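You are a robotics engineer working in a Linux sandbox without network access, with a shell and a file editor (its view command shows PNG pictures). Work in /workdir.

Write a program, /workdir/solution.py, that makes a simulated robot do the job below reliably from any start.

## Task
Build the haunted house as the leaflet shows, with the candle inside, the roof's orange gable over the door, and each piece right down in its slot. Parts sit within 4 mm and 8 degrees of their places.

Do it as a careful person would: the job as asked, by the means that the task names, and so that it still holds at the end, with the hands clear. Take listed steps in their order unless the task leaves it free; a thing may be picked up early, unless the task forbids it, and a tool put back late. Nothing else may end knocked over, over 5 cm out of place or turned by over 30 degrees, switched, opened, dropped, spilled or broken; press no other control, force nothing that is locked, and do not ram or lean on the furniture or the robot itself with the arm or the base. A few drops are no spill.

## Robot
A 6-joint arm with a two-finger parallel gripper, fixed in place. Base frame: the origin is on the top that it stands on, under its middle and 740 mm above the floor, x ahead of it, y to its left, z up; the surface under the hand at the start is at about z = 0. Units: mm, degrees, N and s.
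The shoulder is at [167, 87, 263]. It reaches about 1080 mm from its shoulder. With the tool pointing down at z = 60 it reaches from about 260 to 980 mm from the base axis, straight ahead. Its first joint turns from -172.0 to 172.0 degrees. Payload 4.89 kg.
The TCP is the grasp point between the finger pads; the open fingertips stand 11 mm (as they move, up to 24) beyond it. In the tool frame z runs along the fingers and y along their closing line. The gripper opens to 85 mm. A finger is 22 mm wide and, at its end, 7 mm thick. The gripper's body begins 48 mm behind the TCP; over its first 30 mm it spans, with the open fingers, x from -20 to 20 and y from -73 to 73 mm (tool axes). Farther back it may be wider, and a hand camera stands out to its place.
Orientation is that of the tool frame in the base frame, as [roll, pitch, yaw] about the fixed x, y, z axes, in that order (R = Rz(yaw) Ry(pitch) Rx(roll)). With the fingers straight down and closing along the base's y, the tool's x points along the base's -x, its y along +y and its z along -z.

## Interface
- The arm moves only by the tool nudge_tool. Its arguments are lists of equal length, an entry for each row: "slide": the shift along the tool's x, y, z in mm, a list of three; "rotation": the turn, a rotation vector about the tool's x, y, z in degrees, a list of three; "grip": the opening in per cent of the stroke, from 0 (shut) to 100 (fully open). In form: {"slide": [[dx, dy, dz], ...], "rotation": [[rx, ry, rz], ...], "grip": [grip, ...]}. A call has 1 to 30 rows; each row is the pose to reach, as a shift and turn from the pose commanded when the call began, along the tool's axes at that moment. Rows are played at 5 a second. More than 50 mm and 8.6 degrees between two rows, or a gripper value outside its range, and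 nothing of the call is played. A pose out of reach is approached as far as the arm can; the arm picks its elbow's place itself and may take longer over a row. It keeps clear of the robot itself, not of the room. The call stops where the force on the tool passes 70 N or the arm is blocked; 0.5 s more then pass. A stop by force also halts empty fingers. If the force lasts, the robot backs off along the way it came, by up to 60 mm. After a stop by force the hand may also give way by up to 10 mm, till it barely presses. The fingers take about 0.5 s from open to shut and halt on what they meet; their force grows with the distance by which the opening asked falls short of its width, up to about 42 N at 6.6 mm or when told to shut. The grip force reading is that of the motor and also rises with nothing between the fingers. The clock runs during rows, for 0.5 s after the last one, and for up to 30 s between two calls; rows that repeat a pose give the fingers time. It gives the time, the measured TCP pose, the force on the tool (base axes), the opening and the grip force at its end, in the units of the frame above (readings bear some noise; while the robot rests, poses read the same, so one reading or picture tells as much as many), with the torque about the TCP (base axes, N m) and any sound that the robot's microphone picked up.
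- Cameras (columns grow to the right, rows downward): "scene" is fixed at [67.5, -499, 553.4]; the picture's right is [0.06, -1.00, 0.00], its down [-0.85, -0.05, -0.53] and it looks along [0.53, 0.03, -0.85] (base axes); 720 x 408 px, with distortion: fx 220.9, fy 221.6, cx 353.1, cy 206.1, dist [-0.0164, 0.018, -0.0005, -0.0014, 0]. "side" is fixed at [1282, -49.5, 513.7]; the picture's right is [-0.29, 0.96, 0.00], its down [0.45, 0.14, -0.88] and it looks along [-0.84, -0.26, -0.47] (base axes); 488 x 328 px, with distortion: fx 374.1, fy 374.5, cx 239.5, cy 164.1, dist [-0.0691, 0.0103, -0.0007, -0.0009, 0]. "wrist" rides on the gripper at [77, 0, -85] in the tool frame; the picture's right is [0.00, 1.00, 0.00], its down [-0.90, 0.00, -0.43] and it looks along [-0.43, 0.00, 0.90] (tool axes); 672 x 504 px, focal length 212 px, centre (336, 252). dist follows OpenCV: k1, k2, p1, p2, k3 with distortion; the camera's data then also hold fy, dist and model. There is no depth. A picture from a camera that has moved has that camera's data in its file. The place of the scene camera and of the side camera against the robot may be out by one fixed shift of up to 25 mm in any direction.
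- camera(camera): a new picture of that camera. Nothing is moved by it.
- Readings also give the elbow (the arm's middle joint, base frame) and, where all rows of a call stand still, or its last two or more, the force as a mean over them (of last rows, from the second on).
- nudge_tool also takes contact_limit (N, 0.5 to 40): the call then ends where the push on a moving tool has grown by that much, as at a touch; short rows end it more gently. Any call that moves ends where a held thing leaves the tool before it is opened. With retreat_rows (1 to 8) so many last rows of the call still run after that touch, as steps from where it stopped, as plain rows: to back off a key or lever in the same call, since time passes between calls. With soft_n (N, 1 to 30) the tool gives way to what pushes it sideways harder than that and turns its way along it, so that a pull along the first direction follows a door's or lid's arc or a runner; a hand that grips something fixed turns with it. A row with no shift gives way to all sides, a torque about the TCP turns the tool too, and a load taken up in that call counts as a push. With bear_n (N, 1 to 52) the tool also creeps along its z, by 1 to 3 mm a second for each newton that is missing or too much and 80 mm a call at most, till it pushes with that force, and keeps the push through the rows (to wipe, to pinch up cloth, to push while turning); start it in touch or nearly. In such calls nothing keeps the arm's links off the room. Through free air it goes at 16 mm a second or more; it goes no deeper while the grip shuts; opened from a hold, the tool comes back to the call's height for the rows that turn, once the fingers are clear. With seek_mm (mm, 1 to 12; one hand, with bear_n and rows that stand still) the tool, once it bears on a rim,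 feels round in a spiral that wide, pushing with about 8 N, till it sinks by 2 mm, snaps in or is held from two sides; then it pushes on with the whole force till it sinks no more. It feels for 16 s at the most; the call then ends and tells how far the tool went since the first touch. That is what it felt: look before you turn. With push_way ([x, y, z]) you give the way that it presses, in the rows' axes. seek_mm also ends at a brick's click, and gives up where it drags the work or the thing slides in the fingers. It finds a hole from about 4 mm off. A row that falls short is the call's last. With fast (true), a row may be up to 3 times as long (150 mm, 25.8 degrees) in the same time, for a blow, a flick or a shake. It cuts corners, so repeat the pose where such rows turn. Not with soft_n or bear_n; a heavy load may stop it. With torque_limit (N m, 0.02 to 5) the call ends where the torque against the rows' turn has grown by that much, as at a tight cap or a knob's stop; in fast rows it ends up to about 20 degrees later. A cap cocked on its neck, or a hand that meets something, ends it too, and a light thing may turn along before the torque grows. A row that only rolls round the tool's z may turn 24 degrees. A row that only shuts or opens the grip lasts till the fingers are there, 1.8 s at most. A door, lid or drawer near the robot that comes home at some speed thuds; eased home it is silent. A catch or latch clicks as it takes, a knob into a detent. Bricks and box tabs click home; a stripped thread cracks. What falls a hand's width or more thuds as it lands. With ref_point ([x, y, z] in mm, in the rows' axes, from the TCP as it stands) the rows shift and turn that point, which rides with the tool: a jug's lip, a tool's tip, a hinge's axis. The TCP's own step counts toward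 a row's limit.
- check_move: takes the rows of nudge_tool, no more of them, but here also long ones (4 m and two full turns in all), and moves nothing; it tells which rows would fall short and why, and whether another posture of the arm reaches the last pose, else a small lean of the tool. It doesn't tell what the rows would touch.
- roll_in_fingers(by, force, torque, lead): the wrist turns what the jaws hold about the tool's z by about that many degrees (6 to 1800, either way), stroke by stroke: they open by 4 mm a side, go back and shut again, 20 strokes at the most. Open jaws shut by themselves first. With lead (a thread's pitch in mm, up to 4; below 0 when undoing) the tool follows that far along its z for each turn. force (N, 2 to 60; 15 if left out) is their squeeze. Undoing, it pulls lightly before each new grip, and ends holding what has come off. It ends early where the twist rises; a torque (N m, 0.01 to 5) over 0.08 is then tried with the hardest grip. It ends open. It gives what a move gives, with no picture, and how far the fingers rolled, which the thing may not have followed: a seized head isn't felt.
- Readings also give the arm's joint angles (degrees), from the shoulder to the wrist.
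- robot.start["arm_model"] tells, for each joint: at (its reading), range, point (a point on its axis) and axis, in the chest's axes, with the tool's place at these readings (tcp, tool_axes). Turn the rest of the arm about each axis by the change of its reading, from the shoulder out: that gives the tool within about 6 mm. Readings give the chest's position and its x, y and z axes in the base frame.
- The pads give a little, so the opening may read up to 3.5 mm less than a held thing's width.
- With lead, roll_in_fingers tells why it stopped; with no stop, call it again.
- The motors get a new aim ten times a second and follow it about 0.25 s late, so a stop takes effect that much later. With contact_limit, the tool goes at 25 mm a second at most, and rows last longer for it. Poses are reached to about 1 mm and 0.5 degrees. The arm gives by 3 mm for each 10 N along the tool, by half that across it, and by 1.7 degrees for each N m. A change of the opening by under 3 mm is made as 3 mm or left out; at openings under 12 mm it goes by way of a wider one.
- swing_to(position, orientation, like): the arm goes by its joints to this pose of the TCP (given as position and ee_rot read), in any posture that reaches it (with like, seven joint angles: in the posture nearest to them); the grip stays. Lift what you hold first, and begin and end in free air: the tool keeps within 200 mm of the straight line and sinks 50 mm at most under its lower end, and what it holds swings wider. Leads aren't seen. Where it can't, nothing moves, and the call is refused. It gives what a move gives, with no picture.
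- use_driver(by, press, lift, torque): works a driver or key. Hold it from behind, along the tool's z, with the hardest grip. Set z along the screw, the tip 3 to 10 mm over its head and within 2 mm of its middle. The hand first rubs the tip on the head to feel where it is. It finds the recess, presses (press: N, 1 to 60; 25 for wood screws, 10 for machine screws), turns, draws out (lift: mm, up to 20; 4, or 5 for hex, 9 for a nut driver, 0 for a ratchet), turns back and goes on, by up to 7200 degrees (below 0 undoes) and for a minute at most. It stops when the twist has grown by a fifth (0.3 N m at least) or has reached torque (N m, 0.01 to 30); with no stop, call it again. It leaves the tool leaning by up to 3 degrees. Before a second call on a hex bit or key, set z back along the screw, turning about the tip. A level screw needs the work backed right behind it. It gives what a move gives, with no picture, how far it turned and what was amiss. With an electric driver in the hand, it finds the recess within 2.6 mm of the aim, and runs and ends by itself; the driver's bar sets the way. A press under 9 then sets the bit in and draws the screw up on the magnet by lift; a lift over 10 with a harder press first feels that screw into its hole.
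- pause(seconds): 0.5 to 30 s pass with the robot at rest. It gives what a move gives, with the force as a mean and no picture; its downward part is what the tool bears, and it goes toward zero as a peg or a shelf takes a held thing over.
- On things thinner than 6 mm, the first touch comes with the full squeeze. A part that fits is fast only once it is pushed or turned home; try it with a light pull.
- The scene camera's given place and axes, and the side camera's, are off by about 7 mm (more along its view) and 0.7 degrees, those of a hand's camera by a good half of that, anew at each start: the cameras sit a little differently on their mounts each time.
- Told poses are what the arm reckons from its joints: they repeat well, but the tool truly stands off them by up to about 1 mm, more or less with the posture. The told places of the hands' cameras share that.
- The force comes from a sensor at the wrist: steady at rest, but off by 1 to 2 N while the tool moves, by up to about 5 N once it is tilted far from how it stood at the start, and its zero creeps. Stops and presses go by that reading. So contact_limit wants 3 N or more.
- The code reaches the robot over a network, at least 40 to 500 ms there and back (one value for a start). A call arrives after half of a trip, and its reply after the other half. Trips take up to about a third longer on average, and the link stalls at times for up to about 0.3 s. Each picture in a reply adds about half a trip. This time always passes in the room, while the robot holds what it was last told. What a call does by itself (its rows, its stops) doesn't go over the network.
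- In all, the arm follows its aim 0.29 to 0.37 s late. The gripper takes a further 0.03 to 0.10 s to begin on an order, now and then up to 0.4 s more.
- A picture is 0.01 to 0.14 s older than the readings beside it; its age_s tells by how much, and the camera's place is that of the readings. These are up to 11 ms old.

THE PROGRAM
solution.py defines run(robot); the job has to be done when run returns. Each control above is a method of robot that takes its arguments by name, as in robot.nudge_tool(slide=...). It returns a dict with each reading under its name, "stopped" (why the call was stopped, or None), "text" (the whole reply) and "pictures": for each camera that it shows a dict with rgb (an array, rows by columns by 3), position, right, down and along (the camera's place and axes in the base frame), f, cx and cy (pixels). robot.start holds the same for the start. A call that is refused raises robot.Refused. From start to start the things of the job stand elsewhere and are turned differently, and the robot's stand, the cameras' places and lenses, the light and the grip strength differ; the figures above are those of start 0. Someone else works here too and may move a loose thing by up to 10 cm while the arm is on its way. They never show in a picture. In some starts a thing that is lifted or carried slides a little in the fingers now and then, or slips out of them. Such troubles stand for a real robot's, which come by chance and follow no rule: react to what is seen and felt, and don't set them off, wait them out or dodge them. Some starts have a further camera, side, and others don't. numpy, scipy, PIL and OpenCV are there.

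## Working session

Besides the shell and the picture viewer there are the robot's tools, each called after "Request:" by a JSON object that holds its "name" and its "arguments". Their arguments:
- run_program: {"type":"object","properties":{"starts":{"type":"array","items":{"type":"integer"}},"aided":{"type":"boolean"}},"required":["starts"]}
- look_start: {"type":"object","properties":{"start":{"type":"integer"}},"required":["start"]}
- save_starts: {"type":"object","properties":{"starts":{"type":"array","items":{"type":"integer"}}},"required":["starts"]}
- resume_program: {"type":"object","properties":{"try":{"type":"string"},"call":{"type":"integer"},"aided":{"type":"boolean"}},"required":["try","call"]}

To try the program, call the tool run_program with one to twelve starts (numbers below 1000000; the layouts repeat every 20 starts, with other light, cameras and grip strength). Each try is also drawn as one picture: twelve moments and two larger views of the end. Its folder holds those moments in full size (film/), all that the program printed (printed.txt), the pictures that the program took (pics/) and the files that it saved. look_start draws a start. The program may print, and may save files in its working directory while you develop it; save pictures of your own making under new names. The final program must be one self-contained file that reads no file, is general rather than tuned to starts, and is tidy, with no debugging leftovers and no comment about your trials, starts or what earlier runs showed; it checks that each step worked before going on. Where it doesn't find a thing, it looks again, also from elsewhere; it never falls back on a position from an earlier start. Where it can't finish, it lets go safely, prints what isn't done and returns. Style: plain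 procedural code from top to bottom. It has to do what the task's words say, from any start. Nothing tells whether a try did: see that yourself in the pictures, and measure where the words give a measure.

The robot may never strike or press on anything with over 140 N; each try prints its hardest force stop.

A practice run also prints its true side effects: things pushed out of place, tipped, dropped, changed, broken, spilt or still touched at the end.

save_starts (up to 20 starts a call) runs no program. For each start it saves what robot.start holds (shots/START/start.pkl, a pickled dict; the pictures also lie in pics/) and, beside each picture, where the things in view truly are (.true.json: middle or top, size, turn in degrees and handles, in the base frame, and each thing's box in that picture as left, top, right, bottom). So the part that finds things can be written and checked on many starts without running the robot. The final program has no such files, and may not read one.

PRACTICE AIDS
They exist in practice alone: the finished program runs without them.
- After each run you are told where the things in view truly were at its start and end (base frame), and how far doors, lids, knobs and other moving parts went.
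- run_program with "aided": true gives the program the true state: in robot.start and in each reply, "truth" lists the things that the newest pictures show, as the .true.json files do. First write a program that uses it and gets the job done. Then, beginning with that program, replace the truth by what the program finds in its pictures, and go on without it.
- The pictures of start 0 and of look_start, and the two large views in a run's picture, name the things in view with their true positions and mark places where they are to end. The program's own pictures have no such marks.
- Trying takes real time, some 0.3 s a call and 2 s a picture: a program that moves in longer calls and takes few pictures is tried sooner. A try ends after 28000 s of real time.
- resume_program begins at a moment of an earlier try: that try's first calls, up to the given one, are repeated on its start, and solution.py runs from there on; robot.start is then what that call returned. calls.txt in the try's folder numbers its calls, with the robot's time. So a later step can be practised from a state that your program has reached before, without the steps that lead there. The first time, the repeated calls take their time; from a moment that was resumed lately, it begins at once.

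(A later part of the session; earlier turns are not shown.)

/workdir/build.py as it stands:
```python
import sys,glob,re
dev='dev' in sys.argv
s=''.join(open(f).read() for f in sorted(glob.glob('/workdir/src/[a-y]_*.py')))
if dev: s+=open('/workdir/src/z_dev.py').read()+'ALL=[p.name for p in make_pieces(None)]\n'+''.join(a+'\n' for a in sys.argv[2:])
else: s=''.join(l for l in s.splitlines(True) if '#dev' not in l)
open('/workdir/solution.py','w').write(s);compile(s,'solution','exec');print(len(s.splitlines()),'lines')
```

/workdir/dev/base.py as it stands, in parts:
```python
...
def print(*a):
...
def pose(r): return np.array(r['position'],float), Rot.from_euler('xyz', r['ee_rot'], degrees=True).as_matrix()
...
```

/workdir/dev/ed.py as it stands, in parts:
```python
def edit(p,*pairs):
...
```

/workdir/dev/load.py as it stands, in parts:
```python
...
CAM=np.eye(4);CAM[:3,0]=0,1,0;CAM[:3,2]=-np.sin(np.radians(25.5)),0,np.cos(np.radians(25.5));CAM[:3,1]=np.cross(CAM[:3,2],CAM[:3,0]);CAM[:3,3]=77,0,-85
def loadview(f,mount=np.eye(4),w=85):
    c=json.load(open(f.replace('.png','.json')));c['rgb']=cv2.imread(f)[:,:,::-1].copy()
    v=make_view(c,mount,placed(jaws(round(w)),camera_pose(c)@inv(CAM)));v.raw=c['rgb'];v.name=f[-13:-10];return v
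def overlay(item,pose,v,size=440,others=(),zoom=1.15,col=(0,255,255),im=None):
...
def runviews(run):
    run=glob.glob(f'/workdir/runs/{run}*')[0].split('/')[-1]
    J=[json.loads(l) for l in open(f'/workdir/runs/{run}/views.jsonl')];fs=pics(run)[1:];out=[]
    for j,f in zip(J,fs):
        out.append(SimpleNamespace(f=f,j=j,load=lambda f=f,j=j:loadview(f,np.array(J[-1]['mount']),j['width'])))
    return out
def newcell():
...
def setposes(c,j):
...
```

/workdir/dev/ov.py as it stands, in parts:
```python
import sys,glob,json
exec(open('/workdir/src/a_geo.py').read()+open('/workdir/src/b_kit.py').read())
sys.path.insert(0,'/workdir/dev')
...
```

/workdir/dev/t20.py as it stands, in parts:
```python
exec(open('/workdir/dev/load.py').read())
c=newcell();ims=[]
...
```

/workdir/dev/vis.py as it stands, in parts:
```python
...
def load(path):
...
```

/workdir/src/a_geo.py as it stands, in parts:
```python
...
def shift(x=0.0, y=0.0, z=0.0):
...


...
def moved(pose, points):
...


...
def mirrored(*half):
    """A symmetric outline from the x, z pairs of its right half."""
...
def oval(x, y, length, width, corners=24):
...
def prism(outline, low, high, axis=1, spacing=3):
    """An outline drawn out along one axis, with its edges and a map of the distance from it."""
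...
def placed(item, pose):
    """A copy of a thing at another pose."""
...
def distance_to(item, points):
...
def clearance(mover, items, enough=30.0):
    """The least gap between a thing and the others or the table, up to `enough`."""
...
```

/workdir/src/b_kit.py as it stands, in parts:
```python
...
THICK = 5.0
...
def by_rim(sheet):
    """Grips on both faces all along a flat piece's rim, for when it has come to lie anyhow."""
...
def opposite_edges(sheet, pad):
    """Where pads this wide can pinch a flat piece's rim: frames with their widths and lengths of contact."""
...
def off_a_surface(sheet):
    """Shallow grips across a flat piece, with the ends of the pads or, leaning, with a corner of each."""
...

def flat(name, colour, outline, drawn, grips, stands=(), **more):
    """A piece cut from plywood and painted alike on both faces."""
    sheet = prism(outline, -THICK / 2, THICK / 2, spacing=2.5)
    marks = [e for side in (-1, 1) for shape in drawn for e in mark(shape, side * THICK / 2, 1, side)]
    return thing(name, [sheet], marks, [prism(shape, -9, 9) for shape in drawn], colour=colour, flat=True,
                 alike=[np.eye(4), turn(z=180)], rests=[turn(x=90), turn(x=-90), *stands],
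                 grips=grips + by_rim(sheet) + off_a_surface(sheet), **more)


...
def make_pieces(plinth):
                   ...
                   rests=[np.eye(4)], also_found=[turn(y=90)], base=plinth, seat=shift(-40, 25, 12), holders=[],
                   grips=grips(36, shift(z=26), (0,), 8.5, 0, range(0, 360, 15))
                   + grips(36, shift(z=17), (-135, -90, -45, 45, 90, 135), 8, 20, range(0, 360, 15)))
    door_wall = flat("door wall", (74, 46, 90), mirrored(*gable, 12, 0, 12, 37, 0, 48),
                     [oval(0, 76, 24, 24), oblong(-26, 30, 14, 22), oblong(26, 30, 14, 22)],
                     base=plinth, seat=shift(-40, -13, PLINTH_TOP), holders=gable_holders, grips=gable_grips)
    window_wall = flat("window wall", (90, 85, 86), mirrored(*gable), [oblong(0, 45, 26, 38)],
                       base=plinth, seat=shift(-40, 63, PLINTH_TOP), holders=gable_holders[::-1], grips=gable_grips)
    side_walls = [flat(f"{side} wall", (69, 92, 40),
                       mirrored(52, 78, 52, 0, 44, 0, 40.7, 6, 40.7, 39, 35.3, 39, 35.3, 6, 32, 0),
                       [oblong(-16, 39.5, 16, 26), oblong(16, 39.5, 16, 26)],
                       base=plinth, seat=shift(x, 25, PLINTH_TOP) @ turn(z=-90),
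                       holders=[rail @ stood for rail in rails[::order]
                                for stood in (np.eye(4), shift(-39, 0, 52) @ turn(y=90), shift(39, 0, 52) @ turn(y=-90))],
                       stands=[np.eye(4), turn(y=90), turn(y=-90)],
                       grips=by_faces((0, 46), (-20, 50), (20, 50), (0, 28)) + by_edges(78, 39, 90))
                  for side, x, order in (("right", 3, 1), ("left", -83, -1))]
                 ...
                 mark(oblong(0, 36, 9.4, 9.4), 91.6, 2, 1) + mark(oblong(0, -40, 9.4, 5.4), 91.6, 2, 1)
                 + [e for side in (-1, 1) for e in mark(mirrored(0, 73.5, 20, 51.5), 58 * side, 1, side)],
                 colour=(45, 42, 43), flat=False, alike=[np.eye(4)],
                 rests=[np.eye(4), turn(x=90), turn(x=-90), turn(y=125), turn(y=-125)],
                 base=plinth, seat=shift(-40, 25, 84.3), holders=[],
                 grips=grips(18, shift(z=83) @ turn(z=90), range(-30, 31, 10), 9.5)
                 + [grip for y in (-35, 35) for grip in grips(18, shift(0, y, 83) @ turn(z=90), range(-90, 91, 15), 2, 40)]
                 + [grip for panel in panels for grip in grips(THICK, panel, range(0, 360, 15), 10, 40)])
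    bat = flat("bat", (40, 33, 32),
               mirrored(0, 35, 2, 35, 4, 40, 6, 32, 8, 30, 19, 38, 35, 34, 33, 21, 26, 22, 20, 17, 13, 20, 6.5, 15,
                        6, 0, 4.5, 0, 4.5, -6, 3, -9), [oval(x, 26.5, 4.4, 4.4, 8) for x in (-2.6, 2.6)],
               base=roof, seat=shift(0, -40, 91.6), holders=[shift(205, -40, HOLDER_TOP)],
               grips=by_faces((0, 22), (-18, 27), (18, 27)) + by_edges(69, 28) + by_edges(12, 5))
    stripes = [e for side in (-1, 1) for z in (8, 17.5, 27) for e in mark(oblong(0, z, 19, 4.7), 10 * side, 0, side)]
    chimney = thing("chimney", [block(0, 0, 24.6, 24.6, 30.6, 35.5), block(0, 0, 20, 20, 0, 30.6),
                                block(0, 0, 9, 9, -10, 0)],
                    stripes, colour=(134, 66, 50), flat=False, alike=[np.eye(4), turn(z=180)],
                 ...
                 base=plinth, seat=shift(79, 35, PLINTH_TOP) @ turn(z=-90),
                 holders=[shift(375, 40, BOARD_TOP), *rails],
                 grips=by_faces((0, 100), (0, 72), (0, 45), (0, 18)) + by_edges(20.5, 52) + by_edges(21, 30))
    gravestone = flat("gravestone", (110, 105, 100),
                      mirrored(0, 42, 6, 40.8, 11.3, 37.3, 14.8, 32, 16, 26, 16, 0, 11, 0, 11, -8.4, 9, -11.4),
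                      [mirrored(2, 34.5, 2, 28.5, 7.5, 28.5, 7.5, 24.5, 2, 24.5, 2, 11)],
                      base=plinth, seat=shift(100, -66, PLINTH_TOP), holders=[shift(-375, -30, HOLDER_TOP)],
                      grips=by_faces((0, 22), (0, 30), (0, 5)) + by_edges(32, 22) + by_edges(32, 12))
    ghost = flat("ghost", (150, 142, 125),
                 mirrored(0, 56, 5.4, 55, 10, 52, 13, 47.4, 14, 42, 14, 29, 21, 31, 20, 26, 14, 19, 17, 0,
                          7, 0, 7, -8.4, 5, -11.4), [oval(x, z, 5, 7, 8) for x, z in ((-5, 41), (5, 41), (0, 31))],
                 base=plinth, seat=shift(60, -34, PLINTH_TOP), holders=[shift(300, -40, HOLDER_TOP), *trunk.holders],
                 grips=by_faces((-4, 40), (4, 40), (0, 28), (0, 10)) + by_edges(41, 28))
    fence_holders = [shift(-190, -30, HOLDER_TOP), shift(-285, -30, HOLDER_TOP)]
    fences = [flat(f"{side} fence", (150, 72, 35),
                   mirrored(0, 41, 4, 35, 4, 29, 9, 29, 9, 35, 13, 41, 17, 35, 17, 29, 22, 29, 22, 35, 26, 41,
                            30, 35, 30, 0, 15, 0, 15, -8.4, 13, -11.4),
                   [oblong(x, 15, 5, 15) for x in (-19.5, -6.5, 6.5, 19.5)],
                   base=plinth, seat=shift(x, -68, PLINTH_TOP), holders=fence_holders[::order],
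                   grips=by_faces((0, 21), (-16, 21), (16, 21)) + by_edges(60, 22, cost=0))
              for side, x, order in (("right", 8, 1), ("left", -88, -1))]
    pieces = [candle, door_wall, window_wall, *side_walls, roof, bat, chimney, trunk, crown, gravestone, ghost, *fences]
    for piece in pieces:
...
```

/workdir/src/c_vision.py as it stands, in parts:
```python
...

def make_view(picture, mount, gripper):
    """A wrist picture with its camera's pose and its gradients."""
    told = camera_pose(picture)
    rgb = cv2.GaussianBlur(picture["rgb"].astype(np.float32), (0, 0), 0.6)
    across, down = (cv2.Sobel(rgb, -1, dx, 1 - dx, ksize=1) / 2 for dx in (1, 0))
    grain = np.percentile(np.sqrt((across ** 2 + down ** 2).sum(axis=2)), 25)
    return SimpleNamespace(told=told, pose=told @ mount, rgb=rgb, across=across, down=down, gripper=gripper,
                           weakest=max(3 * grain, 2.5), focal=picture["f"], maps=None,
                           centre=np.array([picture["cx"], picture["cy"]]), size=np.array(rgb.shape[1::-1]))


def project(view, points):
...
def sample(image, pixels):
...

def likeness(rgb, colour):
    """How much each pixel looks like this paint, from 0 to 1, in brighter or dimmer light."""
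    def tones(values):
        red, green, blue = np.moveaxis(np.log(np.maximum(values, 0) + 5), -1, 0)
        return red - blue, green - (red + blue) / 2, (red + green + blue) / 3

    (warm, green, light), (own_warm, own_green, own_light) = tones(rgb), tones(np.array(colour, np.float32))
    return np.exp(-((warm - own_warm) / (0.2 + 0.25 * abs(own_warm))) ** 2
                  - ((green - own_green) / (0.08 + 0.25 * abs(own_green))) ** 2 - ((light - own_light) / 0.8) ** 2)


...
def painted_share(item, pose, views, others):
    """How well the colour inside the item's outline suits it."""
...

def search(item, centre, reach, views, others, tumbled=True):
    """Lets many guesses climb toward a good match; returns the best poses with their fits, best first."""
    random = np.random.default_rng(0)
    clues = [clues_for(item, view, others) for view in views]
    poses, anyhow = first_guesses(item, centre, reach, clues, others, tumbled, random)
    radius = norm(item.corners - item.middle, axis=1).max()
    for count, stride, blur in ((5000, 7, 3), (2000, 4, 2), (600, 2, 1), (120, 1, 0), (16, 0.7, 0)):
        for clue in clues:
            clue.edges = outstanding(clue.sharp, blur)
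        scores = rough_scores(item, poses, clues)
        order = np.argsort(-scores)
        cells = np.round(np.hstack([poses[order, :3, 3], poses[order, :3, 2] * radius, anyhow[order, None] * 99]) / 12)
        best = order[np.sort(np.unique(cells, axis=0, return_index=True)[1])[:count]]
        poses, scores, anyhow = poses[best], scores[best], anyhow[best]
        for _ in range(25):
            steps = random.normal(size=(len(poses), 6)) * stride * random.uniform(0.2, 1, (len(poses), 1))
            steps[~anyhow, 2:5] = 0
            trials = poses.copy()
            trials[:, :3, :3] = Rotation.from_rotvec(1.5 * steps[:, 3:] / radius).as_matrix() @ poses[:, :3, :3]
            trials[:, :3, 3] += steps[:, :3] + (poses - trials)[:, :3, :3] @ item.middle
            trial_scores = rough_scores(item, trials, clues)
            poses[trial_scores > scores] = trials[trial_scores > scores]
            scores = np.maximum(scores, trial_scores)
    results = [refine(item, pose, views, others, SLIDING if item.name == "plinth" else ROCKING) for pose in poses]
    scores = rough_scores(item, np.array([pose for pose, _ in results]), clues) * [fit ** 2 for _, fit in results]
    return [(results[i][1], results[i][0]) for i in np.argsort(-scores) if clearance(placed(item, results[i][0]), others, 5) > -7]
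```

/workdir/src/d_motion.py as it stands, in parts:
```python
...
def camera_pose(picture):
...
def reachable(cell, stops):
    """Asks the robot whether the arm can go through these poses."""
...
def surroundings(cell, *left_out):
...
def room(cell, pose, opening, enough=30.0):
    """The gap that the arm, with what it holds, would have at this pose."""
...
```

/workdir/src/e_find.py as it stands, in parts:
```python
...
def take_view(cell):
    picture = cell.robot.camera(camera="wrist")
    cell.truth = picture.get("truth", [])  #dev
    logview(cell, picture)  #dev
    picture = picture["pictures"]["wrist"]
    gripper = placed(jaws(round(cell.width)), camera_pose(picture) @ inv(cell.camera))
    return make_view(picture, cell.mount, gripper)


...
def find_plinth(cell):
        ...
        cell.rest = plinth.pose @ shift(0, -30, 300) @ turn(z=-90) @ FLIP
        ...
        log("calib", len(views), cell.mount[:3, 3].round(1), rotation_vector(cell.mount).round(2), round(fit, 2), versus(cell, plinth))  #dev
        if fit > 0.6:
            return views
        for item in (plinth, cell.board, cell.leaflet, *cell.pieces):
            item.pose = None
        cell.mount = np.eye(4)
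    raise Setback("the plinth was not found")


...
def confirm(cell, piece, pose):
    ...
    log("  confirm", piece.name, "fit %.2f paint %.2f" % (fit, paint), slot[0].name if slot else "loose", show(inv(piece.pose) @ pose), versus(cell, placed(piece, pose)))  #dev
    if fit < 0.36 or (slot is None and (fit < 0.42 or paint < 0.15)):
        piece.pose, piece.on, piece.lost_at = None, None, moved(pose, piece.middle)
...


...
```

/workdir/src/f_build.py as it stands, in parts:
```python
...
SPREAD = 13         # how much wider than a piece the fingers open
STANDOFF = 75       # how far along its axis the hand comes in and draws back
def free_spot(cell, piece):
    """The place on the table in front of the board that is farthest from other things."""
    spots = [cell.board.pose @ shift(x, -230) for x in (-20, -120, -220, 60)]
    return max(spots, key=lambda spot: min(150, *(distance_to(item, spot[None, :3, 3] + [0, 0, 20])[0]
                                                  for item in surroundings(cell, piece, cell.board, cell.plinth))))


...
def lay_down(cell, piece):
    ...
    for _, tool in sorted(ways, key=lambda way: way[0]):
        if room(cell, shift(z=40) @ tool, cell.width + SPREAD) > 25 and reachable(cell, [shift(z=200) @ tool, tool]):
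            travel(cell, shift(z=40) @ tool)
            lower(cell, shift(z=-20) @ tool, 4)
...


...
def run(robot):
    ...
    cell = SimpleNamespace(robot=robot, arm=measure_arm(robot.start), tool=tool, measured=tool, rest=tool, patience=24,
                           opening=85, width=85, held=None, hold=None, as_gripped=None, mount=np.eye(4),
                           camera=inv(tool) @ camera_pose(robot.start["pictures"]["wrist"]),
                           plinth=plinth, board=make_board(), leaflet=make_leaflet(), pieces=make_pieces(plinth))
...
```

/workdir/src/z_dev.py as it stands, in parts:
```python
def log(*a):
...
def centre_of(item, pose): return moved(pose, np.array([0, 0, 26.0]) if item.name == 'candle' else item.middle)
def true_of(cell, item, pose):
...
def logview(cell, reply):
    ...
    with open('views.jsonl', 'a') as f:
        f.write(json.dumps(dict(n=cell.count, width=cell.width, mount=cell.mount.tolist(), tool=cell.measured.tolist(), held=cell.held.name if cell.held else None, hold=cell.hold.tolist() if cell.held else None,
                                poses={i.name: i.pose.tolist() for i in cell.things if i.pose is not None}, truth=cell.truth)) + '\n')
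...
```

```bash
cd /workdir && cp -r src dev/src_v4 && cat dev/ed.py && cat > /tmp/e.py <<'E'
exec(open('/workdir/dev/ed.py').read())
edit('b_kit.py',
('''def flat(name, colour, outline, drawn, grips, stands=(), **more):
    """A piece cut from plywood and painted alike on both faces."""
    sheet = prism(outline, -THICK / 2, THICK / 2, spacing=2.5)
''','''def flat(name, colour, outline, drawn, grips, stands=(), pinched=None, **more):
    """A piece cut from plywood and painted alike on both faces; `pinched` is its rim as the pads meet it."""
    sheet = prism(outline, -THICK / 2, THICK / 2, spacing=2.5)
    rim = sheet if pinched is None else prism(pinched, -THICK / 2, THICK / 2)
'''),
('by_rim(sheet) + off_a_surface(sheet), **more)','by_rim(sheet) + off_a_surface(rim), **more)'),
('''14, 42, 14, 29, 21, 31, 20, 26, 14, 19, 17, 0,
                          7, 0, 7, -8.4, 5, -11.4), [oval(x, z, 5, 7, 8) for x, z in ((-5, 41), (5, 41), (0, 31))],
''','''14, 42, 14, 29.5, 19, 32, 21, 28.5, 14.3, 18.5,
                          17, 0, 7, 0, 7, -8.4, 5, -11.4), [oval(x, z, 5, 7, 8) for x, z in ((-5, 41), (5, 41), (0, 31))],
                 pinched=mirrored(0, 56, 5.4, 55, 10, 52, 19, 34, 21, 28.5, 17, 0, 7, 0, 7, -8.4, 5, -11.4),
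'''),
('(150, 72, 35)','(141, 71, 26)'),
('"ghost", (150, 142, 125)','"ghost", (156, 150, 135)'),
('"bat", (40, 33, 32)','"bat", (40, 36, 37)'),
)
edit('c_vision.py',
('''def make_view(picture, mount, gripper):
    """A wrist picture with its camera's pose and its gradients."""
    told = camera_pose(picture)
    rgb = cv2.GaussianBlur(picture["rgb"].astype(np.float32), (0, 0), 0.6)
''','''def make_view(picture, mount, tint, gripper):
    """A wrist picture with its camera's pose and its gradients."""
    told = camera_pose(picture)
    rgb = cv2.GaussianBlur(picture["rgb"].astype(np.float32), (0, 0), 0.6) / tint
'''),
('''def likeness(rgb, colour):''','''def colour_cast(plinth, views):
    """How much too strong the pictures' red, green and blue are, going by the plinth's paint."""
    points = moved(plinth.pose, plinth.inner)
    seen = np.vstack([sample(view.rgb, project(view, points)[None])[0] for view in views])
    tint = np.clip(np.median(seen / plinth.colour / (seen / plinth.colour).mean(axis=1)[:, None], axis=0), 0.8, 1.25)
    return tint.astype(np.float32)


def likeness(rgb, colour):'''),
('''    return [(results[i][1], results[i][0]) for i in np.argsort(-scores) if clearance(placed(item, results[i][0]), others, 5) > -7]
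''','''    return [results[i][::-1] for i in np.argsort(-scores) if vacant(placed(item, results[i][0]), others)]
'''),
('''def search(item,''','''def vacant(item, others):
    """Whether a thing could be at its pose, which it cannot deep inside another thing or right on its twin."""
    middle = moved(item.pose, item.middle)
    return clearance(item, others, 5) > -7 and all(norm(moved(other.pose, other.middle) - middle) > 8
                                                   for other in others if other.colour == item.colour)


def search(item,'''),
)
edit('e_find.py',
('make_view(picture, cell.mount, gripper)','make_view(picture, cell.mount, cell.tint, gripper)'),
('''        if fit > 0.6:
            return views
''','''        if fit > 0.6:
            cell.tint = colour_cast(plinth, views)
            log("tint", cell.tint)  #dev
            for view in views:
                view.rgb /= cell.tint
            return views
'''),
('(slot is None and (fit < 0.42 or paint < 0.15))','(slot is None and (fit < 0.42 or paint < 0.04 or fit + paint < 0.57))'),
)
edit('f_build.py',
('''    """The place on the table in front of the board that is farthest from other things."""
    spots = [cell.board.pose @ shift(x, -230) for x in (-20, -120, -220, 60)]
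    return max(spots, key=lambda spot: min(150, *(distance_to(item, spot[None, :3, 3] + [0, 0, 20])[0]
                                                  for item in surroundings(cell, piece, cell.board, cell.plinth))))
''','''    """The place on the table in front of the board that is farthest from other things and from the arm's foot."""
    def space(spot):
        point, others = spot[None, :3, 3] + [0, 0, 20], surroundings(cell, piece, cell.board, cell.plinth)
        return min(150, norm((point[0] - cell.arm.shoulder)[:2]) - 150, *(distance_to(item, point)[0] for item in others))

    return max((cell.board.pose @ shift(x, -230) for x in (-20, -120, -220, 60)), key=space)
'''),
('''        if room(cell, shift(z=40) @ tool, cell.width + SPREAD) > 25 and reachable(cell, [shift(z=200) @ tool, tool]):
''','''        stops = [shift(z=200) @ tool, tool, tool @ shift(z=-STANDOFF)]
        if room(cell, shift(z=40) @ tool, cell.width + SPREAD) > 25 and reachable(cell, stops):
'''),
('mount=np.eye(4),\n','mount=np.eye(4), tint=1,\n'),
)
edit('z_dev.py',("mount=cell.mount.tolist(),","mount=cell.mount.tolist(), tint=(np.ones(3)*cell.tint).tolist(),"))
s=open('/workdir/dev/load.py').read()
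s=s.replace("def loadview(f,mount=np.eye(4),w=85):","def loadview(f,mount=np.eye(4),w=85,tint=1):").replace("make_view(c,mount,placed","make_view(c,mount,tint,placed").replace("j['width'])))","j['width'],np.array(J[-1].get('tint',1),np.float32))))")
open('/workdir/dev/load.py','w').write(s)
E
python /tmp/e.py && export OMP_NUM_THREADS=1 OPENBLAS_NUM_THREADS=1 && cat > dev/t21.py <<'E'
exec(open('/workdir/dev/load.py').read())
c=newcell();np.set_printoptions(precision=2,suppress=True,linewidth=200)
g=c.by['ghost']
for fr,w,ct in opposite_edges(prism(mirrored(0, 56, 5.4, 55, 10, 52, 19, 34, 21, 28.5, 17, 0, 7, 0, 7, -8.4, 5, -11.4),-2.5,2.5),10):
    if ct>4: print(fr[:3,3],fr[:3,1],w,ct)
for run in ('026_start72','026_start67','022_start45','025_start64'):
    R=runviews(run);setposes(c,R[8].j);V=[r.load() for r in R[:6]];t=colour_cast(c.plinth,V);print(run,t)
    res={}
    for n,r in enumerate(R):
        if n%3: continue
        setposes(c,r.j);v=None
        for p in c.pieces:
            if p.pose is None or p.name==r.j['held']: continue
            tr=true_of(c,p,p.pose)
            if tr is None or norm(np.array(tr['centre'])-centre_of(p,p.pose))>3 or norm(p.pose[:3,3]-np.array(r.j['tool'])[:3,3])>200: continue
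            if v is None: v=r.load();v.rgb/=t
            s=painted_share(p,p.pose,[v],[o for o in surroundings(c,p)])
            if s: res.setdefault((p.name,p.flat and abs(p.pose[2,1])>.8),[]).append(s)
    print({k[0]+' L'*int(k[1]):round(float(np.median(v)),2) for k,v in res.items()})
E
python dev/t21.py
```

```text
def edit(p,*pairs):
    p='/workdir/src/'+p;s=open(p).read()
    for a,b in pairs:
        assert s.count(a)==1,(p,a,s.count(a))
        s=s.replace(a,b)
    open(p,'w').write(s)
def cut(p,a,b,new=''):
    p='/workdir/src/'+p;s=open(p).read();i=s.index(a);j=s.index(b,i) if b else len(s);open(p,'w').write(s[:i]+new+s[j:])
[ 0.   0.  -7.7] [-1.  0.  0.] 13 8
[0.  0.  2.3] [-1.  0.  0.] 35 6
[0.  0.  7.3] [-1.  0.  0.] 37 9
[ 0.   0.  12.3] [-1.  0.  0.] 39 8
[ 0.   0.  17.3] [-1.  0.  0.] 39 9
[ 0.   0.  22.3] [-1.  0.  0.] 41 9
[ 0.   0.  27.3] [-1.  0.  0.] 41 9
[ 0.   0.  32.3] [-1.  0.  0.] 41 6
[-0.48  0.   22.43] [-0.97  0.    0.26] 42 8
[ 0.33  0.   27.39] [-0.97  0.    0.26] 41 9
[ 1.62  0.   32.22] [-0.97  0.    0.26] 41 7
[ 8.75  0.   28.27] [-0.26  0.    0.97] 58 6
[ 0.   0.  22.3] [-0.  0.  1.] 67 9
[-8.75  0.   28.27] [0.26 0.   0.97] 58 6
[-1.62  0.   32.22] [0.97 0.   0.26] 41 7
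[-0.33  0.   27.39] [0.97 0.   0.26] 41 9
[ 0.48  0.   22.43] [0.97 0.   0.26] 42 8
026_start72 [0.88 1.01 1.11]
{'candle': 0.76, 'right fence': 0.35, 'door wall': 0.39, 'door wall L': 0.77, 'window wall': 0.5, 'window wall L': 0.89, 'left fence': 0.37, 'right wall L': 0.81, 'right wall': 0.2, 'left wall': 0.26, 'chimney': 0.5, 'gravestone': 0.44, 'crown': 0.75, 'ghost': 0.47, 'bat L': 0.72, 'roof': 0.86, 'trunk L': 0.86, 'trunk': 0.67, 'crown L': 0.63, 'ghost L': 0.78, 'right fence L': 0.57}
026_start67 [1.01 1.01 0.97]
{'candle': 0.64, 'right fence': 0.56, 'door wall': 0.63, 'door wall L': 0.68, 'window wall': 0.54, 'window wall L': 0.8, 'left wall': 0.45, 'gravestone': 0.83, 'left fence': 0.33, 'right wall': 0.55, 'right wall L': 0.64, 'left wall L': 0.51, 'roof': 0.82, 'ghost': 0.71, 'bat': 0.4, 'trunk': 0.69, 'crown': 0.83, 'chimney': 0.62, 'trunk L': 0.68, 'crown L': 0.58, 'ghost L': 0.7, 'right fence L': 0.58, 'left fence L': 0.63}
022_start45 [0.97 0.99 1.03]
{'right fence': 0.54, 'candle': 0.78, 'door wall': 0.45, 'window wall': 0.59, 'right wall': 0.21, 'left fence': 0.48, 'left wall': 0.17, 'gravestone': 0.83, 'roof': 0.79, 'trunk': 0.75, 'bat': 0.67, 'ghost': 0.69, 'chimney': 0.59, 'crown': 0.79}
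025_start64 [1.01 1.01 0.98]
{'candle': 0.61, 'chimney': 0.39, 'right fence': 0.38, 'left fence': 0.35, 'door wall': 0.55, 'right wall': 0.01, 'window wall': 0.52, 'left wall': 0.35, 'gravestone': 0.67, 'roof': 0.8, 'ghost': 0.48, 'bat': 0.43, 'trunk': 0.61, 'crown': 0.83}
```

```bash
cd /workdir && export OMP_NUM_THREADS=1 OPENBLAS_NUM_THREADS=1 && cat > dev/t22.py <<'E'
exec(open('/workdir/dev/load.py').read())
c=newcell();np.set_printoptions(precision=0,suppress=True,linewidth=200)
for p in c.pieces:
    if not p.flat or p.name.startswith('left'): continue
    print(p.name,[(*fr[[0,2],3].round().astype(int).tolist(),'x' if abs(fr[0,1])>.9 else 'z',int(w),int(ct)) for fr,w,ct in opposite_edges(p.solids[0],10) if abs(fr[:3,1]).max()>.999 and ct>5])
E
python dev/t22.py
```

```text
door wall [(-26, -8, 'x', 15, 8), (0, -8, 'x', 67, 8), (26, -8, 'x', 15, 8), (-34, 2, 'x', 43, 6), (34, 2, 'x', 43, 6), (-34, 7, 'x', 43, 9), (34, 7, 'x', 43, 9), (-34, 12, 'x', 43, 9), (34, 12, 'x', 43, 9), (-34, 17, 'x', 43, 9), (34, 17, 'x', 43, 9), (-34, 22, 'x', 43, 9), (34, 22, 'x', 43, 9), (-34, 27, 'x', 43, 9), (34, 27, 'x', 43, 9), (-34, 32, 'x', 43, 9), (34, 32, 'x', 43, 9), (0, 92, 'x', 77, 6)]
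window wall [(-26, -8, 'x', 15, 8), (0, -8, 'x', 67, 8), (26, -8, 'x', 15, 8), (0, 92, 'x', 77, 6)]
right wall [(-50, 39, 'z', 77, 6), (-45, 39, 'z', 77, 6), (-30, 39, 'z', 77, 7), (-25, 39, 'z', 77, 9), (-20, 39, 'z', 77, 9), (-15, 39, 'z', 77, 9), (-10, 39, 'z', 77, 9), (-5, 39, 'z', 77, 9), (0, 39, 'z', 77, 9), (5, 39, 'z', 77, 9), (10, 39, 'z', 77, 9), (15, 39, 'z', 77, 9), (20, 39, 'z', 77, 9), (25, 39, 'z', 77, 9), (30, 39, 'z', 77, 7), (45, 39, 'z', 77, 6), (50, 39, 'z', 77, 6)]
bat [(0, -4, 'x', 11, 6), (0, 0, 'x', 11, 9), (0, 6, 'x', 13, 9), (0, 10, 'x', 13, 9), (0, 26, 'x', 69, 7), (0, 30, 'x', 69, 8), (-30, 28, 'z', 15, 6), (30, 29, 'z', 15, 7)]
trunk [(0, -8, 'x', 17, 8), (0, 22, 'x', 21, 9), (0, 27, 'x', 21, 9), (0, 32, 'x', 21, 9), (0, 37, 'x', 21, 9), (0, 42, 'x', 21, 9), (0, 72, 'x', 65, 6), (0, 77, 'x', 67, 6), (0, 82, 'x', 67, 7), (-30, 71, 'z', 30, 6), (30, 71, 'z', 30, 6)]
crown [(0, 2, 'x', 21, 6), (0, 7, 'x', 21, 9), (0, 12, 'x', 21, 9), (0, 17, 'x', 21, 9), (0, 22, 'x', 21, 9), (0, 27, 'x', 21, 9), (0, 32, 'x', 21, 9), (0, 37, 'x', 21, 9), (0, 42, 'x', 21, 9), (0, 47, 'x', 21, 9), (0, 52, 'x', 21, 9), (0, 57, 'x', 19, 9), (0, 62, 'x', 21, 9), (0, 82, 'x', 77, 6), (0, 92, 'x', 57, 9), (-11, 97, 'x', 35, 9), (0, 97, 'x', 57, 9), (0, 97, 'x', 13, 9), (11, 97, 'x', 35, 9), (-11, 102, 'x', 35, 7), (0, 102, 'x', 57, 7), (0, 102, 'x', 13, 9), (11, 102, 'x', 35, 7), (0, 107, 'x', 11, 9), (0, 112, 'x', 11, 9), (0, 117, 'x', 11, 8)]
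gravestone [(0, -10, 'x', 21, 6), (0, -5, 'x', 23, 9), (0, 5, 'x', 31, 9), (0, 10, 'x', 31, 9), (0, 15, 'x', 31, 9), (0, 20, 'x', 31, 9), (0, 25, 'x', 31, 9), (0, 30, 'x', 31, 8), (-5, 15, 'z', 53, 6), (0, 15, 'z', 53, 9), (5, 15, 'z', 53, 6)]
ghost [(0, -8, 'x', 13, 8), (0, 2, 'x', 33, 6), (0, 7, 'x', 33, 9), (0, 12, 'x', 31, 9), (0, 27, 'x', 41, 6), (0, 37, 'x', 27, 9), (0, 42, 'x', 27, 9), (0, 47, 'x', 27, 6), (0, 22, 'z', 67, 9)]
right fence [(0, -5, 'x', 29, 9), (0, 5, 'x', 59, 9), (0, 10, 'x', 59, 9), (0, 15, 'x', 59, 9), (0, 20, 'x', 59, 9), (0, 25, 'x', 59, 9), (0, 30, 'x', 59, 9), (0, 35, 'x', 59, 8)]
```

```bash
cd /workdir && cat > /tmp/e.py <<'E'
exec(open('/workdir/dev/ed.py').read())
edit('b_kit.py',('10, 52, 19, 34, 21, 28.5, 17, 0,','10, 52, 13, 47.4, 19, 32, 21, 28.5, 17, 0,'),('(69, 92, 40)','(63, 84, 37)'))
E
python /tmp/e.py && python build.py dev "LAYS=['ghost','right fence','bat']"
```

```text
1574 lines
```

Request:
{"name": "run_program", "arguments": {"starts": [82,92,80,84], "aided": true}}

```text
start 82: the program ran to its end; ended at 5184 s after 4671 calls; force stops 0; side effects: none; picture: runs/027_start82/film.png
truly, at the start (base frame, mm): house plinth middle [491.0, 61.0, 15.0], turned -135.0 degrees; door wall middle [738.0, 117.0, 80.0], turned -135.0 degrees; window wall middle [841.0, 220.0, 80.0], turned -135.0 degrees; side wall middle [678.0, 177.0, 45.0], turned -135.0 degrees; side wall middle [781.0, 280.0, 45.0], turned -135.0 degrees; flameless candle middle [536.0, 298.0, 32.0], turned -101.0 degrees; house roof middle [399.0, -180.0, 52.0], turned -135.0 degrees; chimney middle [748.0, 466.0, 11.0], turned -36.0 degrees; wooden bat middle [317.0, -56.0, 33.0], turned -135.0 degrees; tree trunk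 middle [317.0, -296.0, 55.0], turned -135.0 degrees; tree crown middle [254.0, -233.0, 68.0], turned -135.0 degrees; picket fence middle [604.0, 216.0, 33.0], turned -135.0 degrees; picket fence middle [671.0, 283.0, 33.0], turned -135.0 degrees; gravestone middle [735.0, 347.0, 33.0], turned -135.0 degrees; wooden ghost middle [250.0, -123.0, 40.0], turned -135.0 degrees; house board middle [505.0, 47.0, 9.0], turned -135.0 degrees
truly, at the end (base frame, mm): house plinth middle [492.0, 74.0, 15.0], turned -134.0 degrees; door wall middle [511.0, 112.0, 86.0], turned -134.0 degrees; window wall middle [565.0, 59.0, 86.0], turned -134.0 degrees; side wall middle [509.0, 55.0, 63.0], turned 136.0 degrees; side wall middle [569.0, 116.0, 63.0], turned 136.0 degrees; flameless candle middle [538.0, 86.0, 38.0], turned -166.0 degrees; house roof middle [537.0, 86.0, 130.0], turned -134.0 degrees; chimney middle [563.0, 61.0, 189.0], turned -134.0 degrees; wooden bat middle [509.0, 114.0, 191.0], turned 46.0 degrees; tree trunk middle [462.0, -7.0, 61.0], turned -134.0 degrees; tree crown middle [462.0, -6.0, 86.0], turned 136.0 degrees; picket fence middle [438.0, 116.0, 39.0], turned -134.0 degrees; picket fence middle [505.0, 185.0, 39.0], turned -134.0 degrees; gravestone middle [375.0, 48.0, 39.0], turned 46.0 degrees; wooden ghost middle [426.0, 55.0, 46.0], turned -134.0 degrees; house board middle [505.0, 48.0, 9.0], turned -135.0 degrees
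Setback: the right wall would not go down into its place.
Setback: the right wall would not go down into its place.
Setback: the bat was laid down (practice).
Setback: the gravestone slipped out of the fingers.
Setback: the ghost was laid down (practice).
Setback: the right fence was laid down (practice).
The house is built.

start 92: the program ran to its end; ended at 1179 s after 1224 calls; force stops 1, the hardest at 70 N; side effects: none; picture: runs/027_start92/film.png
truly, at the start (base frame, mm): house plinth middle [455.0, 25.0, 15.0], turned -135.0 degrees; door wall middle [703.0, 82.0, 80.0], turned -135.0 degrees; window wall middle [805.0, 185.0, 80.0], turned -135.0 degrees; side wall middle [643.0, 142.0, 45.0], turned -135.0 degrees; side wall middle [745.0, 245.0, 45.0], turned -135.0 degrees; flameless candle middle [439.0, 223.0, 30.0], turned 178.0 degrees; house roof middle [343.0, -224.0, 52.0], turned -45.0 degrees; chimney middle [632.0, 313.0, 29.0], turned 107.0 degrees; wooden bat middle [282.0, -91.0, 33.0], turned -135.0 degrees; tree trunk middle [282.0, -332.0, 55.0], turned -135.0 degrees; tree crown middle [218.0, -268.0, 68.0], turned -135.0 degrees; picket fence middle [569.0, 181.0, 33.0], turned -135.0 degrees; picket fence middle [636.0, 248.0, 33.0], turned -135.0 degrees; gravestone middle [699.0, 312.0, 33.0], turned -135.0 degrees; wooden ghost middle [215.0, -158.0, 40.0], turned -135.0 degrees; house board middle [470.0, 11.0, 9.0], turned -135.0 degrees
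truly, at the end (base frame, mm): house plinth middle [458.0, 21.0, 15.0], turned -133.0 degrees; door wall middle [476.0, 59.0, 86.0], turned -133.0 degrees; window wall middle [531.0, 7.0, 86.0], turned -133.0 degrees; side wall middle [474.0, 2.0, 63.0], turned 137.0 degrees; side wall middle [533.0, 65.0, 63.0], turned 137.0 degrees; flameless candle middle [503.0, 34.0, 38.0], turned -133.0 degrees; house roof middle [504.0, 33.0, 130.0], turned -133.0 degrees; chimney middle [530.0, 8.0, 189.0], turned 47.0 degrees; wooden bat middle [475.0, 61.0, 191.0], turned -133.0 degrees; tree trunk middle [429.0, -60.0, 61.0], turned -133.0 degrees; tree crown middle [429.0, -60.0, 86.0], turned 137.0 degrees; picket fence middle [403.0, 62.0, 39.0], turned 46.0 degrees; picket fence middle [469.0, 132.0, 39.0], turned -133.0 degrees; gravestone middle [341.0, -7.0, 39.0], turned -133.0 degrees; wooden ghost middle [392.0, 0.0, 46.0], turned -133.0 degrees; house board middle [470.0, 11.0, 9.0], turned -135.0 degrees
Setback: the bat was laid down (practice).
Setback: the ghost was laid down (practice).
Setback: the right fence was laid down (practice).
The house is built.

start 80: the program ran to its end; ended at 1142 s after 1157 calls; force stops 0; side effects: none; picture: runs/027_start80/film.png
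truly, at the start (base frame, mm): house plinth middle [490.0, -254.0, 15.0], turned 180.0 degrees; door wall middle [705.0, -389.0, 80.0], turned 180.0 degrees; window wall middle [850.0, -389.0, 80.0], turned -180.0 degrees; side wall middle [705.0, -304.0, 45.0], turned 180.0 degrees; side wall middle [850.0, -304.0, 45.0], turned 180.0 degrees; flameless candle middle [533.0, -99.0, 29.0], turned 120.0 degrees; house roof middle [255.0, -359.0, 52.0], turned 180.0 degrees; chimney middle [736.0, -146.0, 29.0], turned 3.0 degrees; wooden bat middle [285.0, -214.0, 33.0], turned 180.0 degrees; tree trunk middle [115.0, -384.0, 55.0], turned 180.0 degrees; tree crown middle [115.0, -294.0, 68.0], turned -180.0 degrees; picket fence middle [680.0, -224.0, 33.0], turned 180.0 degrees; picket fence middle [775.0, -224.0, 33.0], turned 180.0 degrees; gravestone middle [865.0, -224.0, 33.0], turned 180.0 degrees; wooden ghost middle [190.0, -214.0, 40.0], turned 180.0 degrees; haunted house leaflet middle [490.0, -544.0, 133.0], turned -180.0 degrees
truly, at the end (base frame, mm): house plinth middle [491.0, -254.0, 15.0], turned 180.0 degrees; door wall middle [531.0, -241.0, 86.0], turned 180.0 degrees; window wall middle [531.0, -317.0, 86.0], turned 180.0 degrees; side wall middle [488.0, -279.0, 63.0], turned 90.0 degrees; side wall middle [574.0, -279.0, 63.0], turned 90.0 degrees; flameless candle middle [531.0, -279.0, 38.0], turned 94.0 degrees; house roof middle [531.0, -279.0, 130.0], turned 180.0 degrees; chimney middle [531.0, -316.0, 189.0], turned 0.0 degrees; wooden bat middle [531.0, -239.0, 191.0], turned 0.0 degrees; tree trunk middle [411.0, -289.0, 61.0], turned 180.0 degrees; tree crown middle [411.0, -289.0, 86.0], turned 90.0 degrees; picket fence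 middle [483.0, -186.0, 39.0], turned -1.0 degrees; picket fence middle [579.0, -186.0, 39.0], turned 180.0 degrees; gravestone middle [391.0, -188.0, 39.0], turned 180.0 degrees; wooden ghost middle [431.0, -220.0, 46.0], turned -180.0 degrees; house board middle [490.0, -274.0, 9.0], turned -180.0 degrees
Setback: the bat was laid down (practice).
Setback: the ghost was laid down (practice).
Setback: the right fence was laid down (practice).
The house is built.

start 84: the program ran to its end; ended at 2336 s after 3619 calls; force stops 0; side effects: none; picture: runs/027_start84/film.png
truly, at the start (base frame, mm): house plinth middle [440.0, -304.0, 15.0], turned 180.0 degrees; door wall middle [655.0, -439.0, 80.0], turned 180.0 degrees; window wall middle [800.0, -439.0, 80.0], turned 180.0 degrees; side wall middle [655.0, -354.0, 45.0], turned 180.0 degrees; side wall middle [800.0, -354.0, 45.0], turned 180.0 degrees; flameless candle middle [636.0, -167.0, 32.0], turned -161.0 degrees; house roof middle [205.0, -409.0, 52.0], turned 180.0 degrees; chimney middle [728.0, -148.0, 12.0], turned 106.0 degrees; wooden bat middle [235.0, -264.0, 33.0], turned 180.0 degrees; tree trunk middle [65.0, -434.0, 55.0], turned 180.0 degrees; tree crown middle [65.0, -344.0, 68.0], turned -180.0 degrees; picket fence middle [630.0, -274.0, 33.0], turned 180.0 degrees; picket fence middle [725.0, -274.0, 33.0], turned 180.0 degrees; gravestone middle [815.0, -274.0, 33.0], turned 180.0 degrees; wooden ghost middle [140.0, -264.0, 40.0], turned 180.0 degrees; house board middle [440.0, -324.0, 9.0], turned 180.0 degrees
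truly, at the end (base frame, mm): house plinth middle [441.0, -305.0, 15.0], turned 180.0 degrees; door wall middle [481.0, -292.0, 86.0], turned 180.0 degrees; window wall middle [481.0, -368.0, 86.0], turned -180.0 degrees; side wall middle [438.0, -330.0, 63.0], turned 90.0 degrees; side wall middle [524.0, -330.0, 63.0], turned 90.0 degrees; flameless candle middle [481.0, -330.0, 38.0], turned 133.0 degrees; house roof middle [481.0, -330.0, 130.0], turned 180.0 degrees; chimney middle [481.0, -366.0, 189.0], turned -179.0 degrees; wooden bat middle [481.0, -290.0, 191.0], turned -180.0 degrees; tree trunk middle [362.0, -339.0, 61.0], turned 179.0 degrees; tree crown middle [362.0, -339.0, 86.0], turned 90.0 degrees; picket fence middle [433.0, -236.0, 39.0], turned -1.0 degrees; picket fence middle [529.0, -237.0, 39.0], turned 180.0 degrees; gravestone middle [341.0, -238.0, 39.0], turned 180.0 degrees; wooden ghost middle [381.0, -270.0, 46.0], turned 0.0 degrees; house board middle [440.0, -324.0, 9.0], turned 180.0 degrees
Setback: the bat was laid down (practice).
Setback: the ghost was laid down (practice).
Setback: the right fence was laid down (practice).
The house is built.
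```

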